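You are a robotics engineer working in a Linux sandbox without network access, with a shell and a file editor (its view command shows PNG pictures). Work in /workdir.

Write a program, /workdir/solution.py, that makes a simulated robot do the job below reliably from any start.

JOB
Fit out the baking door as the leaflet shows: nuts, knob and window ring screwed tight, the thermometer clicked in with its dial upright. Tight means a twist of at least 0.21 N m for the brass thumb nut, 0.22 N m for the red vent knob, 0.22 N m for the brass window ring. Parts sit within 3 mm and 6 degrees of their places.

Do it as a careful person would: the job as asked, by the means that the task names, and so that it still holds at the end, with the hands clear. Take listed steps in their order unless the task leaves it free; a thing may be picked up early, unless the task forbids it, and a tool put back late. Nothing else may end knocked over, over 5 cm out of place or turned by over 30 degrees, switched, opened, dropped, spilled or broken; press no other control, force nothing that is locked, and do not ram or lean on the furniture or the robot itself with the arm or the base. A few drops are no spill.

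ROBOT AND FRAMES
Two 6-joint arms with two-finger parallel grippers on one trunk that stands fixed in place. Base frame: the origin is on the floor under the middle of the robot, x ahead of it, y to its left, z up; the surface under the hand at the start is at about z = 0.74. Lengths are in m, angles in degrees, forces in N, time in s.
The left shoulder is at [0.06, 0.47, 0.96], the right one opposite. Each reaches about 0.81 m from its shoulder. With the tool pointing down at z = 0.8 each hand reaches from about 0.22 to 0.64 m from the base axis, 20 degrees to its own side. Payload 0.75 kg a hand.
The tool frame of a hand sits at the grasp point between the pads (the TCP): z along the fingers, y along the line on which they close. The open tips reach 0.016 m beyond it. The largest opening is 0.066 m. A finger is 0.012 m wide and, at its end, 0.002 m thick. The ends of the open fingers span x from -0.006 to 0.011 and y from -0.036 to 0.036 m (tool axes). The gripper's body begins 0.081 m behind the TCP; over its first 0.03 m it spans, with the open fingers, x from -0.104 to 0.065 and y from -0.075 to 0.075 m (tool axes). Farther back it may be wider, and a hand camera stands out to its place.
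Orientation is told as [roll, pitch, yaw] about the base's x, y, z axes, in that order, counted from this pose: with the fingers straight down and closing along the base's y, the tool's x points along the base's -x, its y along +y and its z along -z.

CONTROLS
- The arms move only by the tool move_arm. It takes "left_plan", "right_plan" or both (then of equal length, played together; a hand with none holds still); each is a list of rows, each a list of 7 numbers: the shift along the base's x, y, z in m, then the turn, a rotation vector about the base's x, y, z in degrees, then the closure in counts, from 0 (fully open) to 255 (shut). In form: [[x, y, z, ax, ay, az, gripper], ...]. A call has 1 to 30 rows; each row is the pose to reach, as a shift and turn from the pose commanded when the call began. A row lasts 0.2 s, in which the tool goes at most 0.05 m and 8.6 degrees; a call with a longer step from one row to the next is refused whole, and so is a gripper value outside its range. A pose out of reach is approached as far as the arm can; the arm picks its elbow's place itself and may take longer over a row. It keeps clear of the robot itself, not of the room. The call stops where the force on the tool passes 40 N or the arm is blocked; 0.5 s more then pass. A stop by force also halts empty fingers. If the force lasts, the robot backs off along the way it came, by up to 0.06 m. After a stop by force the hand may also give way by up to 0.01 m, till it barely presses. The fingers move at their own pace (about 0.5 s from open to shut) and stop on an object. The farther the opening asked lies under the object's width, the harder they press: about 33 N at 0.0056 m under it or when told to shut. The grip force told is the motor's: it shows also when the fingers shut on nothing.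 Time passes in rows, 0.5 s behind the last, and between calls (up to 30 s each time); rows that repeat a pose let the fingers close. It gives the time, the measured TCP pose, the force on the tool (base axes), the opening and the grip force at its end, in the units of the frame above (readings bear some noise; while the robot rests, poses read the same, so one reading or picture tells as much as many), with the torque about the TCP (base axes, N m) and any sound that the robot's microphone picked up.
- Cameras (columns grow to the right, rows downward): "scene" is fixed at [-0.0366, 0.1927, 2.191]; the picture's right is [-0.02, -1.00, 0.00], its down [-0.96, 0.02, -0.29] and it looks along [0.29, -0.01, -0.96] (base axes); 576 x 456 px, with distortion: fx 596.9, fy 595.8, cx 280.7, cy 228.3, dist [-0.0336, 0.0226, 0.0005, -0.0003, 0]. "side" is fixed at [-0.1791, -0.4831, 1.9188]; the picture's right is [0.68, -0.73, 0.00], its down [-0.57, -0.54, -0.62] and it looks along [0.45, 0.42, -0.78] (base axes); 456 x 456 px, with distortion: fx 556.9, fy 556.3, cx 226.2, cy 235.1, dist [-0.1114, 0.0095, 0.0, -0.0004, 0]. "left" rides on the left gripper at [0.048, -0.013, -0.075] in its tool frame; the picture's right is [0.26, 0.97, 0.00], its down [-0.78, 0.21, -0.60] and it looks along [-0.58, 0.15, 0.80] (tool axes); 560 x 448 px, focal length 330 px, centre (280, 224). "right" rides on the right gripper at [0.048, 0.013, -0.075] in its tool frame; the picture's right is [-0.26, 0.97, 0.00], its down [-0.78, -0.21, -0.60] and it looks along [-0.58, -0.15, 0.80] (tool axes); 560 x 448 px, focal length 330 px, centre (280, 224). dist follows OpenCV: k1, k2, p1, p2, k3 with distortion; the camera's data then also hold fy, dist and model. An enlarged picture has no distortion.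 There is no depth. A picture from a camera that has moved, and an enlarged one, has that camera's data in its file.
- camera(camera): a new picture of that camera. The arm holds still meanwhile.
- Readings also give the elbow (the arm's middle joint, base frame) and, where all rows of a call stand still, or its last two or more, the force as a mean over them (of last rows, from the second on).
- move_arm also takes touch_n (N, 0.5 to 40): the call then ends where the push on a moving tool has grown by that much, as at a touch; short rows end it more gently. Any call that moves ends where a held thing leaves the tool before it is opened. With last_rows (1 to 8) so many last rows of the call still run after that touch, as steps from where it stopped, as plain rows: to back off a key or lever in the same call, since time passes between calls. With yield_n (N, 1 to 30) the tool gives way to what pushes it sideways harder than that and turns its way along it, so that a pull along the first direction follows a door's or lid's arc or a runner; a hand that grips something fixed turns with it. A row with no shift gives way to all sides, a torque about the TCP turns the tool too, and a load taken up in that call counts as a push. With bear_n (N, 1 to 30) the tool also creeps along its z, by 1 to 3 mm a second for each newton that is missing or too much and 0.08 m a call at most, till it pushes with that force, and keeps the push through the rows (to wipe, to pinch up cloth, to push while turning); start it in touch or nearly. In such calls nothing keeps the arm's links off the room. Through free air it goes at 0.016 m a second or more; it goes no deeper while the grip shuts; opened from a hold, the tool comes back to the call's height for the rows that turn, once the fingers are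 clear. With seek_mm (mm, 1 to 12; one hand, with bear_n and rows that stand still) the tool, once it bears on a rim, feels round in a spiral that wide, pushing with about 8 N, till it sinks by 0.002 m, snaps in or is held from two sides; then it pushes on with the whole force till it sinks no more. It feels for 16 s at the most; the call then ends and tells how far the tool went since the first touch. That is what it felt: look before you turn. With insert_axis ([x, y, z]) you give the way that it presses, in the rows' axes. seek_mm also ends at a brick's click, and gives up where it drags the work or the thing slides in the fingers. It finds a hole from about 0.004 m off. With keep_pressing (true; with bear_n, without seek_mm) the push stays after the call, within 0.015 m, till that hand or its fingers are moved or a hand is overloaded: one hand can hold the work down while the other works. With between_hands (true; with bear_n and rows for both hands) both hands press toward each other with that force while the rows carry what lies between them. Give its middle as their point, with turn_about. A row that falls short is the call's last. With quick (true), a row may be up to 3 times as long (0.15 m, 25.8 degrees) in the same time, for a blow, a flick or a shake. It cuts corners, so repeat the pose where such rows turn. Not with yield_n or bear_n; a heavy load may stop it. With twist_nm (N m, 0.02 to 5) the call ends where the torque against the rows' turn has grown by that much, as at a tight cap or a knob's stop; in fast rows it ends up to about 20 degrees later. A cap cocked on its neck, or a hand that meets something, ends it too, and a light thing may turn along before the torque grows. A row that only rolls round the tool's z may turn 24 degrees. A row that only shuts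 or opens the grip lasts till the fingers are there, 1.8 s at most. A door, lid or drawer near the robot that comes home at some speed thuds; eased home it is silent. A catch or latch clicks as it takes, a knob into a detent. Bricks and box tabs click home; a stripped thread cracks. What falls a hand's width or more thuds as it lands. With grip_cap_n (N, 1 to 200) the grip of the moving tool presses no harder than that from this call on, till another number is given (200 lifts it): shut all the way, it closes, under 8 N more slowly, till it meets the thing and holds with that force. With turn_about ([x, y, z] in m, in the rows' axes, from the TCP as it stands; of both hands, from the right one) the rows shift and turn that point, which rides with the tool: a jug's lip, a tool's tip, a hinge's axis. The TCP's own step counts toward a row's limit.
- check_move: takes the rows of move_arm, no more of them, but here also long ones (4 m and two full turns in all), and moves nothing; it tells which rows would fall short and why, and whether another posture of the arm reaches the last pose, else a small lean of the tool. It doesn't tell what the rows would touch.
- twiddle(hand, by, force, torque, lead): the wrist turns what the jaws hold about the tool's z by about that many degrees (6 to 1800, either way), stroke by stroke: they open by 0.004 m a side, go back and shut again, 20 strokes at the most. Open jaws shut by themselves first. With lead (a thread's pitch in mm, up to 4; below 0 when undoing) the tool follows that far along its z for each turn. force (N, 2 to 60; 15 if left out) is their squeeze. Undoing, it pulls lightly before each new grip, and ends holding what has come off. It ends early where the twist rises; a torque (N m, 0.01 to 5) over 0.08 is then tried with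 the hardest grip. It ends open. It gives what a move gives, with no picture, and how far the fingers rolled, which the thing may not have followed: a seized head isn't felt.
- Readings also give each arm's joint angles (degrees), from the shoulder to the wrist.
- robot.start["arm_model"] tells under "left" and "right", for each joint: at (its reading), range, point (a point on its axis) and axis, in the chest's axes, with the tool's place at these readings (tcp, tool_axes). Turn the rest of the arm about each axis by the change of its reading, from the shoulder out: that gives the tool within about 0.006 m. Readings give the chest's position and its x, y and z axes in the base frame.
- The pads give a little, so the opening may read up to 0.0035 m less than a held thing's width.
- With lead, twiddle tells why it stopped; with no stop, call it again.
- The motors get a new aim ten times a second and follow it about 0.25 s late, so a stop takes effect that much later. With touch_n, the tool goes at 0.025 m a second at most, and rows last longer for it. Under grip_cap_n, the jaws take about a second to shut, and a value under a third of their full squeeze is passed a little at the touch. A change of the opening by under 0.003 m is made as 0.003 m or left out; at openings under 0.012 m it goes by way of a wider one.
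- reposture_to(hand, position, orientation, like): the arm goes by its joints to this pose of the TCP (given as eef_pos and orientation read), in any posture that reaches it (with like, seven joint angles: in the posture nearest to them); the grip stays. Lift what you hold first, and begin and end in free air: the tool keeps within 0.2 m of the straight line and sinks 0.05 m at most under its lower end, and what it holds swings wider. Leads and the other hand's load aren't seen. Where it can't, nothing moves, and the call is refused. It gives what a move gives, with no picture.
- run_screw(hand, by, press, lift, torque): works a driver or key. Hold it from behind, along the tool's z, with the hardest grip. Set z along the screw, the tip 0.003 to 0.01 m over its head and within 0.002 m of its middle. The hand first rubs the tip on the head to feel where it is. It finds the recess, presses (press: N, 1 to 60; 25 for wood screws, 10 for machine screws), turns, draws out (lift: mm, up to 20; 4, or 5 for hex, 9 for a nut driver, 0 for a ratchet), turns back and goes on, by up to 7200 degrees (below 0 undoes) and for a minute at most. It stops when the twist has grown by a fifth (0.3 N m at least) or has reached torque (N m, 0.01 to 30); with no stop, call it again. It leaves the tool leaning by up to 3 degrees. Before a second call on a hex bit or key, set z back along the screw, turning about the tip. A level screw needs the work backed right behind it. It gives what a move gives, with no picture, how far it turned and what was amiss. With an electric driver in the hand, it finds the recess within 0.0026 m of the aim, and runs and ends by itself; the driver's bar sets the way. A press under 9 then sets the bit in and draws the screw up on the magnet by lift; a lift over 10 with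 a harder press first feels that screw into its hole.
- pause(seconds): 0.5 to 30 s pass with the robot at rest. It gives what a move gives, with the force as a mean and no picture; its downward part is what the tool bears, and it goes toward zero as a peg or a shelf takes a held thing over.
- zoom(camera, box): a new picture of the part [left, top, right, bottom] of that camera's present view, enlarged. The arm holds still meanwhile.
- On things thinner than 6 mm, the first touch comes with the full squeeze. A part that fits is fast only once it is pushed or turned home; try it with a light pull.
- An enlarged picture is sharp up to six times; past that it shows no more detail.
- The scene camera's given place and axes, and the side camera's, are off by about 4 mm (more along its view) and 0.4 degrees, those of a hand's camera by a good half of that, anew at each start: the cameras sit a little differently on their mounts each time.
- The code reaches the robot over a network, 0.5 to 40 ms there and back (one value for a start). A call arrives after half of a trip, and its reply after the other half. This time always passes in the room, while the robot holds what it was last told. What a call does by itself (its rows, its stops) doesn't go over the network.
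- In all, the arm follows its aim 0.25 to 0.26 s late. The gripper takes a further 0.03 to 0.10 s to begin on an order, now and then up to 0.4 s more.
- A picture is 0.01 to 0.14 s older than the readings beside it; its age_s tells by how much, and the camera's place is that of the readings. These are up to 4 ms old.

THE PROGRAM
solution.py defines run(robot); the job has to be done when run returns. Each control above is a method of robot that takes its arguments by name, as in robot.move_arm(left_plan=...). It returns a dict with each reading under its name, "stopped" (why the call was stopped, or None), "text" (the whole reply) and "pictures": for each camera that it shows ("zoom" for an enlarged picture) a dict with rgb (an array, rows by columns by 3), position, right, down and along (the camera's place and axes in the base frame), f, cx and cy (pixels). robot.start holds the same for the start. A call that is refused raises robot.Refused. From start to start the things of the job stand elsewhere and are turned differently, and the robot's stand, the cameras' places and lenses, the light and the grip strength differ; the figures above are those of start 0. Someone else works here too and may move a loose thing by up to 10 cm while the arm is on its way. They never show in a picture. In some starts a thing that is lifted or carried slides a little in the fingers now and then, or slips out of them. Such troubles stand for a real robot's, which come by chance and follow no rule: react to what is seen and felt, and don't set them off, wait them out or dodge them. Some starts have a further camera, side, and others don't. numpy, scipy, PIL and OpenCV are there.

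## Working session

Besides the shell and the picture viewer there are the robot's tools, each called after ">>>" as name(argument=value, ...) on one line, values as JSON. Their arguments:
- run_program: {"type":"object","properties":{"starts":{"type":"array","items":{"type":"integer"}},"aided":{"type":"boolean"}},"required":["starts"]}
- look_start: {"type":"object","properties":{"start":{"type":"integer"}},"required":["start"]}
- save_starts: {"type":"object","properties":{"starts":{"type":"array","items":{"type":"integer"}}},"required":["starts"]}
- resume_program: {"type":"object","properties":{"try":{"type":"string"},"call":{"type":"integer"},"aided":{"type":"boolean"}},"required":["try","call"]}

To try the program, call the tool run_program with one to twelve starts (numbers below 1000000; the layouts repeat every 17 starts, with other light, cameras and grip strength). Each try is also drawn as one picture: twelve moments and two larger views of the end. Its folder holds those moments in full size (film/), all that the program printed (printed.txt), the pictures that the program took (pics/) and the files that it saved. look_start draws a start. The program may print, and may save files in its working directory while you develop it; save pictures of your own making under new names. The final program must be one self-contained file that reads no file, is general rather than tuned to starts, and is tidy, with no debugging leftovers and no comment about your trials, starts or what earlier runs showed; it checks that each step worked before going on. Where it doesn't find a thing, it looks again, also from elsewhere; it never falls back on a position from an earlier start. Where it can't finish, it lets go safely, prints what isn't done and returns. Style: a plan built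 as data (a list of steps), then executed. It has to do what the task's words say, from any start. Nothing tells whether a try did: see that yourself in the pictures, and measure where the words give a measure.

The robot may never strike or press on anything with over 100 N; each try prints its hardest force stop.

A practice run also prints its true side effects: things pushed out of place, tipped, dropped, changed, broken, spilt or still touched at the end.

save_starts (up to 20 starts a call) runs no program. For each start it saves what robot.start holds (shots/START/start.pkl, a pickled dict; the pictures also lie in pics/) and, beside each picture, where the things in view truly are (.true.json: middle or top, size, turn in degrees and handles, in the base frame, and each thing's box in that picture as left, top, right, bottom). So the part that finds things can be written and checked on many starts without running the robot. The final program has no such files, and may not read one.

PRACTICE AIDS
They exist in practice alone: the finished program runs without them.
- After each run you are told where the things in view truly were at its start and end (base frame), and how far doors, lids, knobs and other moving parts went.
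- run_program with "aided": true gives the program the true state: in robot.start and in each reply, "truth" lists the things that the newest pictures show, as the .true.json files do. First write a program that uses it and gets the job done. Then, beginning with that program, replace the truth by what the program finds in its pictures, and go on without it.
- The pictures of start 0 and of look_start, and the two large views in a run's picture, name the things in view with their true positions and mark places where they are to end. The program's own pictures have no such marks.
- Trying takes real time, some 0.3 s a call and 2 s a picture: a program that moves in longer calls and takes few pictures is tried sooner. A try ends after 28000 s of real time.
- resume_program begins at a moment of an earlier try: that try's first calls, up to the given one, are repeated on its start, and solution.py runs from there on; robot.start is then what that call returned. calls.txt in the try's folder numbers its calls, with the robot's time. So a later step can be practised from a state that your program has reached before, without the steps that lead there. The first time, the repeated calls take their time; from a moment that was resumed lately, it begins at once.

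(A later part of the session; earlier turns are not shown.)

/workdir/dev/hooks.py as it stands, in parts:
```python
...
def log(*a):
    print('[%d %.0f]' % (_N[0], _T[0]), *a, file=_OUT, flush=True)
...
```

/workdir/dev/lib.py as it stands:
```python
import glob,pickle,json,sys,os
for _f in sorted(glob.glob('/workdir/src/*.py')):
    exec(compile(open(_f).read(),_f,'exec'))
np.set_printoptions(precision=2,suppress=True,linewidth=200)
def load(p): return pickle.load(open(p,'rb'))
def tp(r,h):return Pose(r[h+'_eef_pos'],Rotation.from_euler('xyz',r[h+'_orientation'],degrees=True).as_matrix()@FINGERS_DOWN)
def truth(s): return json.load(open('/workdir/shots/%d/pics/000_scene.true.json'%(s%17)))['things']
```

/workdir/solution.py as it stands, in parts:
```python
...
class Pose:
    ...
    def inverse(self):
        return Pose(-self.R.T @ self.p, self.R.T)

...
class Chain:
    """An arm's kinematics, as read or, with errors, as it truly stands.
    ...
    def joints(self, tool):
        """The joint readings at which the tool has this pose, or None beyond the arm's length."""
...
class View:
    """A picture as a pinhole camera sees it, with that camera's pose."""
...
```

```bash
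cd /workdir; grep -n "=====\|stopped at\|TEXT" runs/008_start1/dev.txt | cut -c1-200; grep -A75 "===== thumb" runs/008_start1/dev.txt | grep -v "grip (\|Trace\|File" | cut -c1-215 | head -75
```

```text
17:[23 50] ===== spacer 0.3156700342393293 0 0 -45.000000000000014
53:[59 94] stopped at 1.088925130218521
58:[64 98] ===== spacer 16.310744915987897 255 24 29.999999999999996
99:[104 139] stopped at 0.3067019468694365
104:[109 143] ===== handle bar 2.076588897775439 0 0 -90.00000000000001
134:[140 181] stopped at 19.411316812437683
139:[145 186] ===== thumb nut 68.70013579470925 165 0 119.99999999999999
169:[174 219] stopped at 5.214817609665912
493:[451 580]   TEXT move_arm stopped in row 3 (left hand): the held thing left the tool; the commanded pose is now the measured one |  | ['stopped in row 3 (left hand): the held thing left the tool; 
[145 186] ===== thumb nut 68.70013579470925 165 0 119.99999999999999
[146 191]   swing 1 q [ -4.  -3. 131.  -0.  53.  -0.] miss [ 5.87 -0.49 -1.82 -0.25  0.69 -0.27]
[147 192]   glide l z 822.0 miss [3.21 0.28 0.75] [ 0.29 -0.56  0.07] play [ 0.14  0.93  0.56 -0.26 -0.29  0.22] F [0.7 0.5 3.5] w 65.9 
[148 192] locate ['thumb nut'] share 0.69 n 90 sc 0.59 d [ 0.39  0.1   1.14  0.06 -0.27  0.19] p [344.39 450.1  741.14] tilt 0.3
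[149 194]   glide l z 780.2 miss [ 0.79  0.05 -0.04] [-0.03  0.1   0.41] play [-0.14  1.    0.51  0.26 -0.29 -0.22] F [2.7 0.3 4.3] w 45.0 
[150 195]   glide l z 763.1 miss [ 0.52 -1.61  0.34] [ 0.12  0.39 -0.98] play [ 0.14  1.03  0.51 -0.26 -0.29 -0.22] F [2.9 0.9 4.1] w 45.0 
[151 196]   trim [ 0.52 -1.61] play [-0.14  1.03  0.51 -0.26 -0.29 -0.22]
[152 196]   trim [0.63 1.35] play [ 0.14  1.03  0.51 -0.26 -0.29 -0.22]
[154 200]   glide l z 886.0 miss [-7.01 -2.68 -3.04] [-0.29  0.62  0.1 ] play [ 0.14 -0.82 -0.62  0.26  0.29 -0.22] F [ 0.2 -1.1 -6.2] w 28.2 
[155 203]   swing 1 q [-32.  14. 108.  -1.  60.  41.] miss [ 1.11  1.31  4.82 -0.57 -0.87  0.26]
[156 204]   glide l z 876.2 miss [ 4.14 -1.33  3.24] [-0.34 -0.59  0.07] play [ 0.14  1.08  0.64 -0.26 -0.29  0.22] F [ 1.7 -2.3  2.8] w 28.2 
[157 204] locate ['thumb nut'] share 0.58 n 52 sc 0.56 d [-0.37 -0.92 -1.63 -2.57 -0.06 -0.13] p [375.67 265.32 850.  ] tilt 2.2
[158 204] door left True [ 0.14  0.08 -0.23 -0.   -0.01  0.05]
[159 206]   glide l z 846.0 miss [-3.44  0.94 -3.83] [ 0.65  0.94 -0.06] play [-0.14  1.11 -0.63  0.26  0.29 -0.22] F [-6.3  5.  -1.5] w 28.2 
[160 207]   glide l z 846.0 miss [-0.59 -0.07 -0.66] [-0.11  0.06 -0.18] play [-0.14  1.11 -0.63  0.26  0.29 -0.22] F [-6.7  4.1 -0.5] w 28.2 
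[161 208]   trim [-0.59 -0.07] play [-0.14  1.11 -0.63  0.26  0.29 -0.22]
[162 208]   trim [-0.29  0.43] play [-0.14  1.11 -0.63  0.26  0.29 -0.22]
[163 209]   trim [-0.19  0.63] play [-0.14  1.11 -0.63  0.26  0.29 -0.22]
[164 210]   trim [ 1.32 -0.35] play [-0.14  1.11 -0.63  0.26 -0.29 -0.22]
[165 211]   trim [-2.    0.92] play [-0.14  1.11 -0.63  0.26  0.29 -0.22]
[166 212]   trim [-0.02 -0.47] play [-0.14  1.11 -0.63  0.26 -0.29 -0.22]
[167 213]   glide l z 843.0 miss [-0.49  1.19 -1.01] [ 0.14 -0.48  0.39] play [ 0.04  1.26 -0.65  0.17 -0.05 -0.52] F [-3.7  1.5  2. ] w 28.2 
[168 214]   glide l z 841.0 miss [ 2.03 -1.08  0.58] [-0.03 -0.23  0.41] play [-0.16  1.46  0.18  0.36 -0.19 -0.71] F [ 5.7 -3.2 13.4] w 28.2 
[169 215]   glide l z 837.5 miss [ 2.02 -1.06 -2.62] [-0.02  0.09  0.33] play [-0.07  1.68 -0.09  0.19 -0.71 -0.44] F [ 0.9 -0.4 16.4] w 28.2 
[170 216]   glide l z 837.1 miss [ 1.88 -0.84 -2.9 ] [ 0.35 -0.1  -0.09] play [-0.02  2.34 -0.8   0.12 -0.47 -0.54] F [-6.8  4.1  6.5] w 28.2 push
[171 216]   glide l z 837.0 miss [-0.13 -0.19  1.18] [ 0.23 -0.04 -0.08] play [-0.3   2.09 -0.3   0.44  0.02 -0.44] F [-2.6  2.8 11.1] w 28.2 push
[172 217]   glide l z 832.0 miss [-0.39 -0.23 -3.6 ] [0.07 0.12 0.23] play [-0.2   1.66 -0.31  0.26 -0.52 -0.51] F [ 0.1  0.6 14.8] w 28.2 
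[173 218]   glide l z 832.6 miss [-0.43 -0.2  -2.91] [0.14 0.24 0.23] play [-0.19  2.16 -0.2   0.19 -0.3  -0.49] F [-0.1 -0.3 17.8] w 28.2 push
[174 219]   glide l z 832.5 miss [ 0.07 -0.   -2.7 ] [0.14 0.24 0.23] play [-0.13  2.66 -0.27 -0.37 -0.38 -0.43] F [-0.9  1.1 19.5] w 28.2 push
[174 219] stopped at 5.214817609665912
[175 219] locate ['thumb nut'] share 0.68 n 61 sc 0.61 d [ 0.3  -0.87  1.79 -2.45 -0.61 -0.04] p [380.81 263.98 836.88] tilt 2.6
[175 219] range -35 0
[178 223] turn 35 cap 10 foot [-1.02 -0.68  6.91] tz -0.075 T [-0.07 -0.17  0.07] F [ 9.1 -3.9  5.1] play [ 0.    1.32  0.58 -0.17 -0.01  0.49] w 28.6 sq 11.4 push
[180 226] opened [-1.02 -0.75  6.91]
[181 227] back [ 2.23 -1.2   1.92]
[182 227]   trim [1.76 0.34] play [ 0.14  0.    0.    0.   -0.29 -0.22]
[183 230] shut [ 0.08 -0.27  6.04]
[184 232] turn 70 cap 10 foot [-0.46  0.47  6.13] tz -0.047 T [0.1  0.09 0.05] F [ 5.9 -2.7  5.6] play [ 0.13  1.32  0.62 -0.34 -0.35  0.57] w 28.6 sq 8.6 push
[186 234] opened [-1.44  1.07  6.51]
[187 235] back [ 0.51 -2.39  1.11]
[188 237] shut [-0.35  1.02  6.42]
[189 239] turn 105 cap 10 foot [0.05 2.88 6.53] tz -0.077 T [0.18 0.06 0.08] F [ 3.9 -0.7  4.7] play [-0.19  1.32  0.61 -0.45 -0.    0.36] w 28.6 sq 8.5 push
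[191 241] opened [-0.74  3.55  6.9 ]
[192 242] back [-0.84 -4.47  0.6 ]
[193 242]   trim [-1.31 -2.93] play [-0.14  0.    0.    0.   -0.29 -0.22]
[194 243]   trim [-1.59  0.62] play [-0.14  0.    0.    0.    0.29 -0.22]
[195 244]   trim [1.02 0.02] play [-0.14  0.    0.    0.26 -0.29 -0.22]
[196 247] shut [ 0.1  -0.01  6.84]
[197 249] turn 140 cap 10 foot [-0.5   0.27  6.83] tz -0.081 T [-0.06  0.    0.08] F [ 3.9 -2.5  4.5] play [ 0.    1.3   0.62 -0.33 -0.3   0.95] w 28.6 sq 9.5 push
[199 250] opened [-0.91  0.64  7.02]
[200 251] back [ 0.99 -2.16  0.71]
[201 254] shut [-0.07  0.9   7.43]
[202 256] turn 175 cap 10 foot [0.24 2.23 7.43] tz -0.122 T [0.08 0.14 0.13] F [ 4.6 -0.9  8.3] play [-0.15  1.3   0.63 -0.44  0.04  0.76] w 28.6 sq 7.9 push
[204 258] opened [-0.32  2.59  7.51]
[205 258] back [-0.5  -4.05  0.9 ]
[206 259]   trim [-0.97 -2.51] play [-0.14  0.    0.    0.   -0.29 -0.22]
[207 262] shut [ 0.28 -0.69  7.66]
[208 264] turn 210 cap 10 foot [-0.82 -0.84  7.34] tz -0.059 T [0.12 0.21 0.07] F [ 4.3 -1.9  8.3] play [-0.23  1.28  0.61  0.05 -0.27  0.34] w 28.6 sq 8.2 push
[210 265] opened [-0.95 -0.93  7.63]
[211 266] back [ 0.47 -0.91  1.08]
[212 269] shut [ 0.22 -0.76  7.55]
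[213 270] turn 245 cap 10 foot [-0.86 -0.55  7.23] tz -0.017 T [-0.03 -0.15  0.01] F [ 2.  -0.9  5.2] play [ 0.    1.29  0.58 -0.22  0.    0.19] w 29.1 sq 9.1 push
```

```bash
cd /workdir; grep -A62 "===== window" runs/008_start13/dev.txt | grep -v "grip (\|Trace\|File" | cut -c1-200; grep "roll\|regain\|refus" runs/008_start2/dev.txt | cut -c1-150
```

```text
[65 98] ===== window ring 10.782747033416417 285 0 119.99999999999999
[66 101]   swing 1 q [ 36.   9. 114.  -2.  57.   2.] miss [-0.24  2.44 -2.63  0.2   0.2   0.04]
[67 103]   glide r z 825.0 miss [ 1.89 -1.06  0.16] [-0.15 -0.05  0.09] play [ 0.14  1.08  0.59  0.26 -0.29 -0.22] F [1.6 1.7 3.6] w 66.0 
[68 103] locate ['window ring'] share 0.55 n 116 sc 0.57 d [ 0.12 -0.69  1.64  0.11 -0.12  0.31] p [ 348.12 -263.69  741.64] tilt 0.2
[69 104]   glide r z 788.7 miss [-0.14  2.02  0.2 ] [ 0.39 -0.09 -0.14] play [-0.14  1.13  0.56 -0.26 -0.29 -0.22] F [1.3 1.1 4.4] w 66.0 
[70 105]   trim [-0.14  2.02] play [ 0.14  1.13  0.56 -0.26 -0.29 -0.22]
[71 106]   glide r z 788.7 miss [ 1.15 -0.4   2.76] [-0.15  0.01  0.29] play [-0.14  1.13  0.56  0.26 -0.29  0.22] F [0.3 0.4 1.6] w 66.0 
[72 107]   glide r z 788.7 miss [0.55 0.8  2.86] [-0.15  0.02 -0.01] play [-0.14  1.13  0.56 -0.26 -0.29 -0.22] F [-3.  -1.4  1.5] w 66.0 
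[73 108]   glide r z 788.7 miss [0.22 0.44 2.9 ] [ 0.2   0.37 -0.01] play [ 0.14  1.13  0.56 -0.26 -0.29  0.22] F [ 0.1 -0.2  2.6] w 66.0 
[74 109]   glide r z 788.7 miss [-0.94 -0.94 -4.18] [-0.66  0.52 -0.12] play [-0.14 -1.13  0.56  0.26  0.29 -0.22] F [ 1.7  1.7 -5.5] w 66.0 
[75 110]   glide r z 788.7 miss [-0.62  0.64  2.07] [-0.08  0.43 -0.11] play [ 0.14  1.13  0.56 -0.26 -0.29  0.22] F [0.3 0.4 3. ] w 66.0 
[76 111]   glide r z 788.7 miss [ 1.72 -0.6   3.45] [-0.31 -0.1   0.2 ] play [ 0.14  1.13  0.56  0.26  0.29 -0.22] F [0.  0.6 1.5] w 66.0 
[77 112]   glide r z 766.6 miss [0.79 2.6  0.93] [ 0.47 -0.17  0.16] play [-0.14  1.16  0.56 -0.26 -0.29  0.22] F [-4.  -3.1  3.6] w 66.0 
[78 113]   trim [0.79 2.6 ] play [ 0.14  1.16  0.56 -0.26 -0.29  0.22]
[79 114]   trim [ 0.76 -1.02] play [-0.14  1.16  0.56 -0.26 -0.29  0.22]
[80 114]   trim [-0.97  0.4 ] play [ 0.14  1.16  0.56 -0.26  0.29  0.22]
[82 118]   glide r z 888.9 miss [-5.58 -4.69 -5.89] [-1.13  0.7  -0.16] play [-0.14 -1.01 -0.64  0.26  0.29 -0.22] F [ 0.5 -1.1 -7.7] w 54.7 
[83 121]   swing 1 q [45. 54. 39. -3. 89. -2.] miss [ 1.54  1.19 14.34  1.19 -0.52  0.33]
[84 122]   glide r z 845.8 miss [2.55 1.25 3.3 ] [ 0.28 -0.43  0.12] play [-0.14  1.57  0.7   0.26 -0.29 -0.22] F [2.1 1.5 1.9] w 54.7 
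[85 122] locate ['window ring'] share 0.65 n 127 sc 0.62 d [ 0.23  0.02 -0.9   0.82 -1.24 -0.05] p [472.47 -76.16 817.54] tilt 1.0
[86 122] door right True [-0.16 -0.02 -1.04  0.14  0.01 -0.04]
[87 124]   glide r z 800.0 miss [-2.14 -1.35 -4.03] [-0.44  0.44 -0.24] play [-0.14  1.58 -0.69  0.26  0.29 -0.22] F [-13.8 -13.8  -0.7] w 54.7 
[88 125]   glide r z 800.0 miss [ 1.3  -1.75 -1.39] [ 0.08 -0.07  0.24] play [ 0.14  1.59 -0.69  0.26  0.29  0.22] F [-12.3 -12.4  -1.3] w 54.7 
[89 126]   trim [ 1.3  -1.75] play [-0.14  1.59 -0.69  0.26  0.29  0.22]
[90 126]   trim [-0.91  0.43] play [ 0.14  1.59 -0.69  0.26  0.29  0.22]
[91 127]   glide r z 797.2 miss [-0.5   1.51 -3.62] [ 0.41  0.19 -0.56] play [ 0.11 -1.32  0.87  0.18 -0.87  0.24] F [15.6 15.5 -3.8] w 54.7 
[92 128]   glide r z 797.8 miss [2.85 3.35 4.78] [ 0.5  -0.44 -0.4 ] play [-0.12 -0.43 -0.14  0.35 -0.09  0.62] F [11.5 11.6 -3.2] w 54.7 push
[93 130]   glide r z 790.1 miss [-0.19  0.57 -0.72] [-0.    0.04 -0.18] play [-0.1   1.76 -0.9   0.29 -0.24  0.44] F [-13.  -13.1   0. ] w 54.7 
[94 130]   glide r z 784.0 miss [-2.69 -2.09 -3.99] [-0.51  0.66 -0.25] play [ 0.13  1.89 -0.71  0.35  0.11  0.45] F [-2.7 -3.5  2.6] w 54.7 
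[95 131]   glide r z 784.0 miss [-1.09 -2.01 -2.67] [-0.29  0.45 -0.25] play [ 0.02  1.91 -0.81  0.37  0.73  0.34] F [-2.4 -3.1  0.6] w 54.7 
[96 132]   glide r z 783.7 miss [-1.2  -1.81 -2.8 ] [-0.29  0.45 -0.25] play [-0.23  1.9  -0.87  0.37  0.66  0.36] F [-5.8 -5.5  1.7] w 54.7 
[97 133]   glide r z 783.5 miss [-0.66 -0.05  1.73] [ 0.07  0.11 -0.25] play [-0.15  2.24 -0.61  0.4   0.58  0.43] F [6.4 6.8 8.4] w 54.6 push
[98 134]   glide r z 778.7 miss [-0.76 -0.15 -2.9 ] [ 0.07  0.11 -0.25] play [-0.15  1.83 -0.52  0.4  -0.43  0.43] F [-8.  -6.   6.9] w 54.5 
[98 134] stopped at -0.35365170491763465
[99 134] locate ['window ring'] share 0.61 n 120 sc 0.58 d [-0.06  0.03  0.06  1.13 -1.05 -0.13] p [475.48 -74.85 781.73] tilt 1.6
[99 134] range -165 160
[102 138] turn 60 cap 10 foot [ 0.06 -0.35 -1.53] tz -0.053 T [0.18 0.07 0.05] F [7.6 6.6 6.3] play [-0.11  2.31 -0.19  0.09  0.78  0.49] w 54.9 sq 11.4 push
[104 141] turn 120 cap 10 foot [-0.02 -0.42 -1.8 ] tz -0.064 T [ 0.4  -0.56  0.08] F [-5.8 -4.6  2.2] play [-0.18  1.83  1.01  0.56 -0.19  0.58] w 54.8 sq 10.2 push
[106 144] turn 165 cap 10 foot [-0.44 -1.38 -1.24] tz -0.024 T [ 0.38 -0.17  0.03] F [-5.7 -5.7  3. ] play [-0.04  1.53  1.71  0.39 -1.07  0.44] w 54.8 sq 11.1 push
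[108 146] opened [ 0.32 -2.63  3.41]
[110 150] back [-1.59  0.64 -6.63]
[111 151]   glide r z 783.1 miss [3.94 2.52 9.43] [ 0.78 -0.81 -0.56] play [ 0.14  1.59  0.69  0.   -0.29  0.22] F [2.7 2.1 3.3] w 66.0 
[112 152]   glide r z 783.1 miss [-0.3  -0.26 -1.7 ] [-0.13  0.26  0.15] play [-0.14 -1.59  0.69  0.   -0.29  0.22] F [-1.2  0.5 -4.1] w 66.0 
[113 154] shut [2.89 0.54 6.06]
[114 156] turn 225 cap 10 foot [ 2.09 -1.8   1.58] tz -0.013 T [-0.12  0.08  0.01] F [12.2  9.8  5.2] play [ 0.13  0.63  0.11 -0.17  0.49  1.01] w 55.4 sq 8.5 push
[116 160] turn 285 cap 10 foot [ 0.12 -2.73 -5.76] tz -0.048 T [ 0.06 -0.1   0.05] F [4.3 2.4 5.8] play [ 0.01  2.15 -0.99 -0.12  1.38  0.56] w 54.9 sq 9.6 push
[118 161] turn 345 cap 10 foot [-1.24 -1.4  -6.74] tz 0.005 T [-0.16  0.31 -0.01] F [11.5 11.1  3. ] play [-0.23  0.47 -1.08 -0.03  0.94  0.95] w 54.9 sq 9.4 
[120 163] turn 405 cap 10 foot [-1.85  0.75 -6.64] tz -0.068 T [ 0.08 -0.08  0.07] F [-4.3 -5.4 -5.9] play [-0.33  0.14 -0.24  0.25  0.54  0.58] w 54.8 sq 9.1 
[122 165] turn 465 cap 10 foot [ 0.3   0.81 -4.54] tz -0.072 T [ 0.26 -0.05  0.08] F [-5.3 -7.8 -5.4] play [-0.03  0.04  0.33  0.47  0.04  0.89] w 55.1 sq 11.4 
[124 167] opened [ 0.14  0.9  -2.9 ]
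[126 171] back [-0.24 -1.88 -3.02]
[127 172]   glide r z 778.8 miss [ 0.8  -0.68 -1.69] [ 0.17 -0.08 -0.99] play [-0.14 -1.58  0.69  0.   -0.29 -0.22] F [12.1 13.  -2.3] w 66.0 
[128 173]   trim [ 0.8  -0.68] play [-0.14 -1.58  0.69  0.   -0.29 -0.22]
[129 175] shut [ 0.63 -0.16 -1.36]
[130 178] turn 525 cap 10 foot [-1.49  0.92 -4.15] tz 0.018 T [-0.07  0.11 -0.02] F [10.  11.2  6.1] play [ 0.01  0.77  0.17 -0.71  0.78  0.21] w 54.8 sq 9.0 push
[132 180] turn 585 cap 10 foot [ 0.37  2.27 -6.62] tz -0.020 T [-0.19  0.34  0.02] F [ 9.4  7.8 -0.6] play [ 0.08  0.2  -0.47 -0.12  0.86  0.85] w 54.9 sq 7.9 
[134 182] turn 645 cap 10 foot [ 2.79  1.26 -7.4 ] tz -0.045 T [-0.26  0.19  0.04] F [11.9 10.9  3.4] play [ 0.05  0.29 -0.72  0.35  0.92  0.88] w 54.8 sq 9.2 
[9 18] roll [  78.09   -0.19   95.91    0.17   84.79 -139.52] [-0.9 -1.6 -3.9] [ 0.18 -0.05  0.01]
[10 20] roll [ 78.15  -0.28  96.04  -0.16  84.09 -70.04] [1.7 7.7 2.7] [-0.19  0.15 -0.03]
[11 21] roll [78.44 -0.36 96.19 -0.6  84.47 -0.1 ] [-0.4 -0.4 -4.1] [ 0.19 -0.05 -0.01]
[12 22] roll [78.47 -0.36 95.87 -0.72 85.3  70.24] [-0.3 -3.8 -4.2] [ 0.21 -0.01  0.  ]
[13 24] roll [ 78.16  -0.35  95.65  -0.01  85.49 139.26] [-0.1  0.9 -1.2] [-0.06 -0.04  0.01]
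[14 26] roll [78.59 -0.41 95.93 -0.7  84.5   0.96] [2.1 7.6 3.6] [-0.15 -0.01  0.01]
[15 27] regain [78.69 -0.31 95.98 -0.8  84.54  1.06] [-1.4  0.1  3. ]
[16 29] roll [  78.66   -0.13   96.1    -0.74   84.56 -138.37] [-0.5 -3.2  1.3] [0.06 0.01 0.  ]
[17 30] roll [ 78.69  -0.14  96.2   -0.78  84.44 -69.43] [ 0.7 -0.9  0.4] [-0.09  0.01 -0.03]
[18 31] roll [78.67 -0.19 96.24 -0.8  84.46  0.64] [-0.2 -3.4 -0.1] [ 0.06 -0.03  0.  ]
[19 33] roll [78.67 -0.13 96.19 -0.84 84.5  70.66] [0.1 0.9 2.9] [-0.17  0.03  0.02]
[20 34] roll [ 78.67  -0.07  96.14  -0.79  84.58 140.74] [-0.3 -0.6  1.1] [-0.06 -0.05  0.02]
[21 36] roll [78.65 -0.13 96.23 -0.69 84.62  1.52] [-0.5 -2.8 -1. ] [ 0.04  0.06 -0.02]
[22 37] regain [78.66  0.06 96.23 -0.68 84.62  1.32] [0.4 0.2 3.4]
```

```bash
cd /workdir; cat > /tmp/t.py <<'E'
exec(open('/workdir/dev/lib.py').read())
for r in ('005_start1','005_start5','004_start0'):
    L=load(f'runs/{r}/log.pkl');print(r,len(L),type(L[0]),[list(e.keys())[:30] if isinstance(e,dict) else len(e) for e in L[1:2]])
E
python3 /tmp/t.py; head -c 900 runs/008_start2/calls.txt; grep -A200 "turn 645" runs/008_start13/dev.txt | grep -v "grip (\|Trace\|File" | cut -c1-175 | head -42;  grep -A32 "===== window" runs/008_start3/dev.txt | grep -v "grip (\|Trace\|File" | cut -c1-200 | tail -18
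```

```text
005_start1 20 <class 'dict'> [['tag', 'h', 'cam', 'pic', 'r', 'cmd', 'truth']]
1 6.7 s move_arm
2 7.5 s move_arm
3 14.2 s move_arm
4 16.1 s move_arm
5 16.1 s camera
6 16.2 s zoom
7 16.3 s zoom
8 16.4 s zoom
9 18.4 s move_arm
10 19.7 s move_arm
11 21.2 s move_arm
12 22.5 s move_arm
13 23.9 s move_arm
14 25.9 s move_arm
15 26.6 s reposture_to
16 28.6 s move_arm
17 29.9 s move_arm
18 31.3 s move_arm
19 32.6 s move_arm
20 34.0 s move_arm
21 35.9 s move_arm
22 36.7 s reposture_to
23 43.3 s move_arm
24 44.1 s move_arm
25 44.1 s camera
26 44.4 s camera
27 46.6 s move_arm
28 46.6 s camera
29 49.9 s move_arm
30 49.9 s camera
31 54.9 s move_arm
32 55.0 s camera
33 60.4 s move_arm
34 62.8 s move_arm
35 62.8 s camera
36 68.1 s move_arm
37 72.2 s move_arm
38 72.3 s camera
39 79.5 s move_arm
40 81.6 s move_arm
41 82.8 s move_arm
42 82.8 s zoom
43 84.2 s move_arm
44 87.8 s move_arm
45 88.9 s move_arm
46 88.9 s zoom
47 90.2 s move_arm
48 95.5 s move_arm
49 97.4 s move_arm
50 98.6 [134 182] turn 645 cap 10 foot [ 2.79  1.26 -7.4 ] tz -0.045 T [-0.26  0.19  0.04] F [11.9 10.9  3.4] play [ 0.05  0.29 -0.72  0.35  0.92  0.88] w 54.8 sq 9.2 
[136 184] turn 705 cap 10 foot [ 3.04 -1.1  -7.81] tz -0.047 T [-0.14 -0.1   0.04] F [-6.2 -6.   0.3] play [-0.11 -0.07  0.07  0.68 -0.35  0.98] w 55.0 sq 8.8 
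[138 186] turn 765 cap 10 foot [ 0.78 -2.63 -7.72] tz -0.052 T [-0.04  0.08  0.05] F [-9.7 -8.  -0.3] play [-0.18 -0.36  0.73  0.39 -1.24  0.94] w 55.1 sq 9.5 
[140 187] opened [ 0.64 -3.12 -7.3 ]
[142 191] back [-2.73  1.64 -5.22]
[143 192]   glide r z 774.6 miss [2.8  4.12 8.66] [ 0.78 -0.78 -0.36] play [ 0.14  1.57  0.69  0.   -0.29  0.22] F [-3.6 -5.9  8.5] w 65.7 
[144 193]   glide r z 774.6 miss [ 1.12 -1.67 -0.39] [-0.18  0.11 -0.36] play [ 0.14 -1.57  0.69  0.   -0.29  0.22] F [ 5.6  4.9 -3.8] w 66.0 
[145 194]   trim [ 1.12 -1.67] play [-0.14 -1.57  0.69  0.    0.29  0.22]
[146 195]   trim [0.81 0.96] play [-0.14 -1.57  0.69  0.   -0.29  0.22]
[147 198] shut [ 1.6   0.27 -5.57]
[148 199] turn 825 cap 10 foot [ 3.42 -1.75 -4.24] tz -0.070 T [-0.02 -0.13  0.07] F [4.2 1.6 0.6] play [ 0.23 -1.5   0.82 -0.18 -0.64  1.11] w 55.1 sq 7.6 
[150 201] turn 885 cap 10 foot [ 0.86 -1.28 -5.94] tz -0.070 T [-0.32  0.4   0.06] F [3.  3.5 3.6] play [-0.03 -0.01 -0.31 -0.54 -0.08  1.19] w 55.2 sq 10.3 
[152 202] turn 945 cap 10 foot [ 1.16  0.15 -8.58] tz 0.016 T [-0.18  0.23 -0.02] F [7.8 8.3 2. ] play [-0.04  0.27 -0.87 -0.06  1.11  0.96] w 54.9 sq 9.0 
[154 204] turn 1005 cap 10 foot [ 1.81 -0.68 -9.41] tz -0.013 T [-0.05 -0.09  0.01] F [-6.1 -7.  -0.2] play [-0.13  0.1  -0.27  0.49  0.27  0.99] w 55.0 sq 9.4 
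[156 206] turn 1065 cap 10 foot [ 1.04 -1.53 -9.71] tz -0.061 T [ 0.17 -0.18  0.07] F [-6.6 -6.6  1. ] play [-0.13  0.01 -0.08  0.41 -0.08  0.84] w 55.2 sq 10.8 
[158 208] opened [ 2.71 -1.41 -6.04]
[160 212] back [-2.15  0.35 -3.59]
[161 213]   glide r z 772.4 miss [1.84 2.49 6.48] [ 0.77 -0.65 -0.48] play [ 0.14  1.56  0.68  0.   -0.29  0.22] F [ 5.2  4.6 10.9] w 65.7 
[162 214]   glide r z 772.4 miss [ 0.16 -2.72 -2.18] [-0.3   0.24  0.32] play [ 0.14 -1.56  0.68  0.26 -0.29  0.22] F [13.1 13.  -2.8] w 66.0 
[163 215]   glide r z 772.4 miss [-1.13  1.1  -1.76] [-0.08  0.45 -0.14] play [-0.14 -1.56  0.68 -0.26 -0.29 -0.22] F [ 1.1  0.9 -3.9] w 66.0 
[164 216]   trim [-1.13  1.1 ] play [ 0.14 -1.56  0.68 -0.26 -0.29 -0.22]
[165 218] shut [-0.37 -1.09 -8.49]
[166 219] turn 1125 cap 10 foot [-0.98  0.74 -7.94] tz -0.103 T [-0.43  0.16  0.08] F [ 7.9  7.6 -0.9] play [ 0.18 -1.53  0.74 -0.72 -0.27  1.19] w 55.8 sq 8.5 
[168 221] turn 1185 cap 10 foot [ 0.38  3.67 -7.43] tz -0.177 T [-0.3   0.33  0.17] F [8. 7. 0.] play [ 0.12 -0.11  0.25 -0.6   0.38  1.75] w 56.5 sq 11.3 
[170 224] turn 1245 cap 10 foot [ 4.12  2.81 -9.85] tz -0.317 T [-0.25  0.21  0.31] F [12.2  9.1  0.6] play [ 0.1   0.17 -0.85  0.57  1.43  1.58] w 54.9 sq 8.8 
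[172 226] turn 1305 cap 10 foot [ 11.57  -4.14 -10.5 ] tz -0.209 T [-0.22 -0.04  0.19] F [ 5.7 -0.6 -0.4] play [ 0.41 -0.07 -0.01  1.52  0.26  0.77] w 55.6 sq 7.4 
[174 229] turn 1365 cap 10 foot [ 16.56 -20.38 -12.05] tz -0.452 T [0.   0.16 0.45] F [-10.5 -19.    3.2] play [ 0.93 -0.13  0.17  1.26 -2.08  1.26] w 40.1 sq 4.1 
[175 231]   TEXT move_arm stopped in row 1 (right hand): the held thing left the tool; the commanded pose is now the measured one |  | ['stopped in row 1 (right hand): the hel
    try: run1(Spy(robot))
         ~~~~^^^^^^^^^^^^
    if screwed: screw_test(robot, A, rm, g, seat, hold, part)
                ~~~~~~~~~~^^^^^^^^^^^^^^^^^^^^^^^^^^^^^^^^^^^
    hard = hard + 1 if step(30 if g.lean else min(60, now - lo)) > 0.14 else 0
                       ~~~~^^^^^^^^^^^^^^^^^^^^^^^^^^^^^^^^^^^^^
    A.relax()
    ~~~~~~~^^
    self.send([aim])
    ~~~~~~~~~^^^^^^^
    raise Trouble(f"the {self.side} arm was stopped ({self.stopped})")
<run_path>.Trouble: the right arm was stopped (stopped in row 1 (right hand): the held thing left the tool; the commanded pose is now the measured one)

[69 111] locate ['window ring'] share 0.53 n 86 sc 0.57 d [ 0.11 -0.54 -5.04 -6.32  0.47 -0.33] p [474.86  22.2  817.65] tilt 6.6
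[70 111] door right True [-0.25  0.04  0.1   0.04  0.02  0.07]
[71 113]   glide r z 800.0 miss [-0.11  0.14  0.18] [-0.09  0.   -0.09] play [-0.14 -1.56  0.68  0.26 -0.29 -0.22] F [14.7 14.8 -5.7] w 54.6 
[72 114]   glide r z 796.8 miss [-0.36 -0.07 -2.22] [-0.1   0.09  0.06] play [ 0.18 -1.59  1.19  0.38 -0.86 -0.44] F [14.7 12.6 -5.5] w 54.6 
[73 115]   glide r z 796.0 miss [0.51 5.27 2.59] [ 1.6   0.58 -0.12] play [ 0.21 -0.59  0.82 -0.09 -0.23  0.34] F [ 7.8  5.5 -3.2] w 54.6 push
[74 116]   glide r z 790.4 miss [0.73 1.59 3.68] [ 0.19  0.06 -0.21] play [-0.1   1.29  0.76  0.37 -0.43  0.08] F [1.  1.2 1.8] w 54.6 
[75 117]   glide r z 783.8 miss [0.94 0.07 2.58] [-0.04 -0.    0.2 ] play [ 0.07  1.4   0.6   0.24 -0.1  -0.33] F [4.2 3.4 1. ] w 54.9 
[76 118]   glide r z 778.2 miss [ 0.77 -0.08 -2.79] [-0.13 -0.01  0.1 ] play [-0.16  1.82  0.67  0.33 -0.72 -0.5 ] F [-10.9  -8.5   5.1] w 54.6 
[76 118] stopped at -1.0272783705220778
[77 118] locate ['window ring'] share 0.48 n 73 sc 0.61 d [ 0.06 -1.63  0.91 -2.65  0.62 -0.47] p [474.32  23.78 782.01] tilt 2.6
[77 118] range -20 10
[80 121] opened [0.87 1.28 4.66]
[81 122] back [-0.04 -1.58  2.56]
[82 123]   glide r z 780.5 miss [-1.26  0.9  -1.91] [ 0.03  0.64 -0.15] play [ 0.14 -1.62  0.7  -0.26 -0.29 -0.22] F [16.6 15.4 -2.2] w 66.0 
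[83 124]   trim [-1.26  0.9 ] play [ 0.14 -1.62  0.7  -0.26 -0.29 -0.22]
[84 127] shut [-0.05 -2.76  1.22]
[85 128] turn 30 cap 10 foot [ -5.16 -13.84 -20.36] tz -0.058 T [-0.06  0.39  0.2 ] F [12.4 11.4  0.7] play [ 0.3   0.39 -0.75 -0.97  0.44  0.95] w 53.3 sq 8.7 push
[87 130] opened [ -3.93 -14.77 -20.39]Traceback (most recent call last):
  File "/tmp/t.py", line 3, in <module>
    L=load(f'runs/{r}/log.pkl');print(r,len(L),type(L[0]),[list(e.keys())[:30] if isinstance(e,dict) else len(e) for e in L[1:2]])
                                                    ~^^^
IndexError: list index out of range
```

```bash
cd /workdir; cat > /tmp/t.py <<'E'
exec(open('/workdir/dev/lib.py').read())
for r in ('005_start1','004_start0','005_start2'):
    L=load(f'runs/{r}/log.pkl');print(r,len(L))
    for e in L[:14]:
        if 'r' not in e or e.get('cam') not in('left','right'):continue
        h=e['cam'];R=e['r'];C=Chain(np.array([.06,.47 if h=='left' else -.47,.96]))
        st=load('shots/%s/start.pkl'%r.split('start')[1]);m=tp(st,h).inverse()@View(st['pictures'][h]).told
        j=np.array(R[h+'_joint angles']);q=C.joints(tp(R,h));qc=C.joints(View(e['pic']).told@m.inverse())
        print(e['tag'][:8],j,'| pose',q,'| cam-pose',qc-q)
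print(R['left_eef_pos'],R['left_orientation'],R['left_joint angles'],R['left_elbow'],e['pic']['position'],e['pic']['right'])
E
python3 /tmp/t.py | cut -c1-220; cat runs/005_start1/solution.py | tail -42 | cut -c1-220
```

```text
005_start1 20
fing [17.3 21.4  0.  80.7  0.6 78.  17.4] | pose [-17.32  21.32  80.85  -0.58  77.96 -17.4 ] | cam-pose [ 0.03  0.08 -0.1  -0.05  0.06  0.04]
fing [17.3 21.5  0.  80.6  0.8 78.  17.3] | pose [-17.25  21.45  80.67  -0.77  77.96 -17.29] | cam-pose [-0.    0.03 -0.06 -0.01  0.06  0.02]
fing [17.2 21.5  0.  80.6  0.8 77.5 17.3] | pose [-17.26  21.46  80.7   -0.72  77.41 -17.3 ] | cam-pose [ 0.01  0.03 -0.07 -0.06  0.09  0.04]
fing [17.2 21.5  0.  80.6  0.7 77.5 17.3] | pose [-17.26  21.46  80.72  -0.72  77.39 -17.3 ] | cam-pose [ 0.02  0.03 -0.08 -0.05  0.12  0.05]
fing [17.2 21.5  0.  80.6  0.7 77.5 17.3] | pose [-17.26  21.46  80.72  -0.72  77.39 -17.3 ] | cam-pose [ 0.02  0.06 -0.12 -0.05  0.15  0.05]
fing [17.2 21.6  0.  80.6  0.7 77.5 17.3] | pose [-17.24  21.53  80.63  -0.75  77.51 -17.28] | cam-pose [ 0.   -0.   -0.03 -0.01  0.04  0.03]
fing [17.2 21.6  0.  80.6  0.7 77.5 17.3] | pose [-17.25  21.54  80.63  -0.65  77.53 -17.31] | cam-pose [ 0.01 -0.02  0.01 -0.03  0.01  0.06]
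fing [17.6 21.7  0.  80.3  0.5 77.5 17.4] | pose [17.61 21.67 80.39  0.49 77.48 17.5 ] | cam-pose [ 0.04  0.05  0.02 -0.04 -0.1   0.09]
fing [17.5 21.9  0.  80.2  0.5 77.7 17.3] | pose [17.47 21.76 80.32  0.56 77.64 17.36] | cam-pose [ 0.08  0.09 -0.03 -0.07 -0.06  0.11]
fing [17.5 21.9  0.  80.1  0.7 77.7 17.3] | pose [17.48 21.77 80.33  0.65 77.6  17.34] | cam-pose [ 0.06  0.09 -0.1  -0.02  0.01  0.08]
fing [17.5 21.9  0.  80.2  0.6 77.7 17.3] | pose [17.47 21.81 80.3   0.56 77.61 17.35] | cam-pose [ 0.06  0.07 -0.07 -0.05 -0.05  0.07]
fing [17.5 21.9  0.  80.2  0.7 77.7 17.2] | pose [17.48 21.8  80.34  0.65 77.56 17.24] | cam-pose [ 0.04  0.11 -0.11  0.01 -0.    0.11]
fing [17.5 21.9  0.  80.2  0.6 77.6 17.2] | pose [17.47 21.85 80.3   0.56 77.58 17.26] | cam-pose [ 0.06  0.01  0.04 -0.02 -0.07  0.11]
fing [17.5 22.   0.  80.2  0.6 77.6 17.2] | pose [17.46 21.87 80.31  0.56 77.55 17.24] | cam-pose [ 0.08  0.01  0.05 -0.06 -0.09  0.08]
004_start0 35
door [ 50.1  -4.2   0.  107.5   0.4  76.4  32.1] | pose [-50.1   -4.25 107.55  -0.38  76.35 -32.21] | cam-pose [-0.02 -0.01 -0.04 -0.02  0.06 -0.01]
door [  6.4 -10.4   0.  129.9  17.4  55.2 -71.7] | pose [ -6.34 -10.44 130.   -17.44  55.22  71.74] | cam-pose [ 0.09 -0.08  0.12  0.02 -0.11  0.08]
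door [ 56.7 -37.2   0.  137.5  -9.4  68.4  40.7] | pose [-56.72 -37.3  137.6    9.42  68.36 -40.8 ] | cam-pose [-0.07  0.03 -0.01  0.03  0.06 -0.01]
door [ 57.5 -22.2   0.  137.3 -12.9  54.7  53.2] | pose [-57.52 -22.29 137.4   12.92  54.66 -53.19] | cam-pose [-0.11  0.09 -0.    0.06  0.02 -0.15]
door [ -87.3   -9.3    0.   119.1   14.8   97.7 -150.3] | pose [ 87.28  -9.38 119.24 -14.83  97.63 150.25] | cam-pose [ 0.13  0.07 -0.08  0.03 -0.02  0.15]
door [-135.   -34.6    0.   138.5    1.5  107.4 -172.6] | pose [134.93 -34.63 138.59  -1.46 107.33 172.49] | cam-pose [ 0.28  0.06 -0.03  0.   -0.08  0.23]
door [-124.8  -43.8    0.   142.6    5.   109.1 -165.6] | pose [124.82 -43.87 142.7   -4.99 109.12 165.51] | cam-pose [ 0.06  0.19 -0.04 -0.   -0.14  0.15]
door [-121.2  -13.4    0.   124.3    0.6  109.  -172.7] | pose [121.29 -13.42 124.38  -0.64 109.02 172.72] | cam-pose [ 0.03  0.13 -0.06 -0.01 -0.07  0.04]
door [-104.4  -39.7    0.   143.6    3.8  106.3 -170.2] | pose [104.35 -39.72 143.65  -3.74 106.28 170.1 ] | cam-pose [ 0.12  0.07 -0.   -0.02 -0.1   0.16]
door [-113.6  -24.7    0.   137.2    3.1   97.6 -172.5] | pose [113.6  -24.67 137.33  -3.12  97.61 172.42] | cam-pose [ 0.07  0.09 -0.09 -0.01 -0.05  0.14]
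door [ -48.8  -34.6    0.   144.1   13.3   97.5 -151.8] | pose [ 48.92 -34.67 144.18 -13.33  97.5  151.83] | cam-pose [ 0.13  0.25 -0.06  0.03 -0.17  0.21]
005_start2 38
long cer [ 42.4 -14.8   0.  149.5   1.6  44.5  -1.6] | pose [-42.37 -14.9  149.65  -1.58  44.47   1.55] | cam-pose [ 0.11 -0.02 -0.03 -0.19  0.05  0.3 ]
long cer [ 42.4 -14.8   0.  149.5   1.6  44.5  -1.6] | pose [-42.37 -14.9  149.65  -1.58  44.47   1.55] | cam-pose [ 0.14 -0.03 -0.02 -0.19  0.05  0.32]
long cer [ 40.5 -47.    0.  164.1   2.6  45.1  -3.9] | pose [-40.45 -47.06 164.17  -2.68  44.98   4.04] | cam-pose [ 0.1  -0.13  0.04 -0.09  0.09  0.16]
long cer [ 40.5 -47.    0.  164.1   2.6  45.1  -3.9] | pose [-40.45 -47.06 164.17  -2.68  44.98   4.04] | cam-pose [ 0.1  -0.13  0.04 -0.09  0.09  0.16]
brass th [  0.6  13.5   0.  110.5   1.9  68.1   2. ] | pose [ -0.61  13.37 110.62  -1.93  68.06  -2.03] | cam-pose [-0.    0.04 -0.08 -0.   -0.    0.02]
brass th [  0.6  13.5   0.  110.5   1.9  68.1   2. ] | pose [ -0.61  13.37 110.62  -1.93  68.06  -2.03] | cam-pose [-0.    0.05 -0.07 -0.   -0.02  0.02]
brass th [  2.9 -16.6   0.  149.   -0.7  29.6   5.6] | pose [ -2.93 -16.57 149.1    0.71  29.43  -5.68] | cam-pose [ 0.09 -0.08  0.02 -0.19  0.01  0.34]
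brass th [  2.9 -16.6   0.  149.   -0.7  29.6   5.6] | pose [ -2.93 -16.57 149.1    0.71  29.43  -5.68] | cam-pose [ 0.09 -0.08  0.02 -0.19  0.01  0.34]
oven the [14.1 20.5  0.  95.5  1.4 76.4  1.3] | pose [-14.06  20.44  95.6   -1.42  76.32  -1.39] | cam-pose [ 0.01  0.01 -0.05 -0.05  0.02  0.07]
oven the [14.1 20.5  0.  95.5  1.4 76.4  1.3] | pose [-14.06  20.44  95.6   -1.42  76.32  -1.39] | cam-pose [ 0.01  0.04 -0.07 -0.05  0.01  0.07]
oven the [ 15.3 -10.4   0.  138.1   0.8  34.6   2.2] | pose [-15.32 -10.52 138.24  -0.85  34.54  -2.18] | cam-pose [ 0.04 -0.06  0.06 -0.09 -0.03  0.13]
oven the [ 15.3 -10.4   0.  138.1   0.8  34.6   2.2] | pose [-15.32 -10.52 138.24  -0.85  34.54  -2.18] | cam-pose [ 0.04 -0.06  0.06 -0.09 -0.03  0.13]
wooden h [22.4 41.8  0.  62.1  1.4 88.5  1.1] | pose [-22.47  41.67  62.21  -1.37  88.39  -1.21] | cam-pose [ 0.04  0.07 -0.09 -0.05  0.02  0.11]
wooden h [22.4 41.8  0.  62.1  1.4 88.5  1.1] | pose [-22.47  41.67  62.21  -1.37  88.39  -1.21] | cam-pose [ 0.04  0.07 -0.09 -0.05  0.02  0.11]
[0.5138, 0.2771, 0.8771] [-1.1, 12.3, -21.2] [22.4, 41.8, 0.0, 62.1, 1.4, 88.5, 1.1] [0.286, 0.377, 1.144] [0.48 0.28 0.96] [0.11 0.99 0.04]
    bx=T['wooden handle bar'][0]['centre'][0]
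    park={'left':[0.3,0.62,1.02],'right':[0.3,-0.62,1.02]}
    if abs(bx-.484)<.002:   # layout 5: hysteresis
        H=[]
        for p0 in ([.38,.165,.90],[.40,.03,.90]):
            p0=np.array(p0);Rr=tool(az('left',p0))
            L.go(p0+[0,0,.05],Rr);L.go(p0,Rr)
            a=np.radians(az('left',p0))
            for ax in ([0,0,-1],[np.cos(a),np.sin(a),0],[-np.sin(a),np.cos(a),0]):
                for k in [1,2,3,4,5,6,5,4,3,2,1,0,-1,-2,-3,-4,-3,-2,-1,0]:
                    r=L.go(p0+np.array(ax)*k*.002,hold=0);H.append((L.p.copy(),L.R.copy(),{k:v for k,v in r.items() if k!='truth'}))
            for k in range(3):
                r=robot.pause(seconds=2);H.append((L.p.copy(),L.R.copy(),{k:v for k,v in r.items() if k!='truth'}));print(r['left_eef_pos'])
        pickle.dump(H,open('hyst.pkl','wb'))
    elif abs(bx-.293)<.002: # layout 1: fingers, gripper
        for A in (L,R):
            s=1 if A.h=='left' else -1
            A.go([.5,.33*s,.95],tool(0)) 
            for g in (0,64,128,170,210,255,0):
                A.go(A.p,g=g,hold=3);A.pic('fing')
        # look at left gripper with right camera
        R.go([.3,-.25,1.1],tool(50,45))
        for y in (0,-90,45):
            L.go([.42,.1,1.02],tool(y));R.pic('grip')
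        L.go([.42,.1,1.02],tool(-45),g=128);R.pic('grip')
        for c in('side','scene'):
            pic=robot.start['pictures'][c];u=proj(pic,[.42,.1,1.1]);w=pic['f']*.17
            L.pic('grip',cam=c,box=[u[0]-w,u[1]-w,u[0]+w,u[1]+w])
    else:
        R.go(park['right'],tool(0));L.go(park['left'],tool(0))
        for A,names in ((L,['long ceramic spacer','brass thumb nut','oven thermometer','wooden handle bar']),(R,['steel vent disc','short brass collar','round sight glass','stepped ceramic bush','red vent knob','brass wi
            for n in names:
                c=np.array(T[n][0]['centre']);y=az(A.h,c)
                for lean in (0,30):
                    Rr=tool(y,lean);al=Rr@[-.58,0,.8];p=c-al*(.075 if lean==0 else .14)
                    A.go([A.p[0],A.p[1],max(A.p[2],.86)])
                    if A.go(p+[0,0,.03],Rr) is None:continue
                    A.go(p,Rr)
                    pic=A.pic(n);u=proj(pic,c);w=120 if ('disc' in n or 'therm' in n or 'bar' in n) else 80
                    A.pic(n+'z',box=[u[0]-w,u[1]-w*.8,u[0]+w,u[1]+w*.8])
            A.go([A.p[0],A.p[1],.95]);A.go(park[A.h],tool(0))
    pickle.dump(LOG,open('log.pkl','wb'))
```

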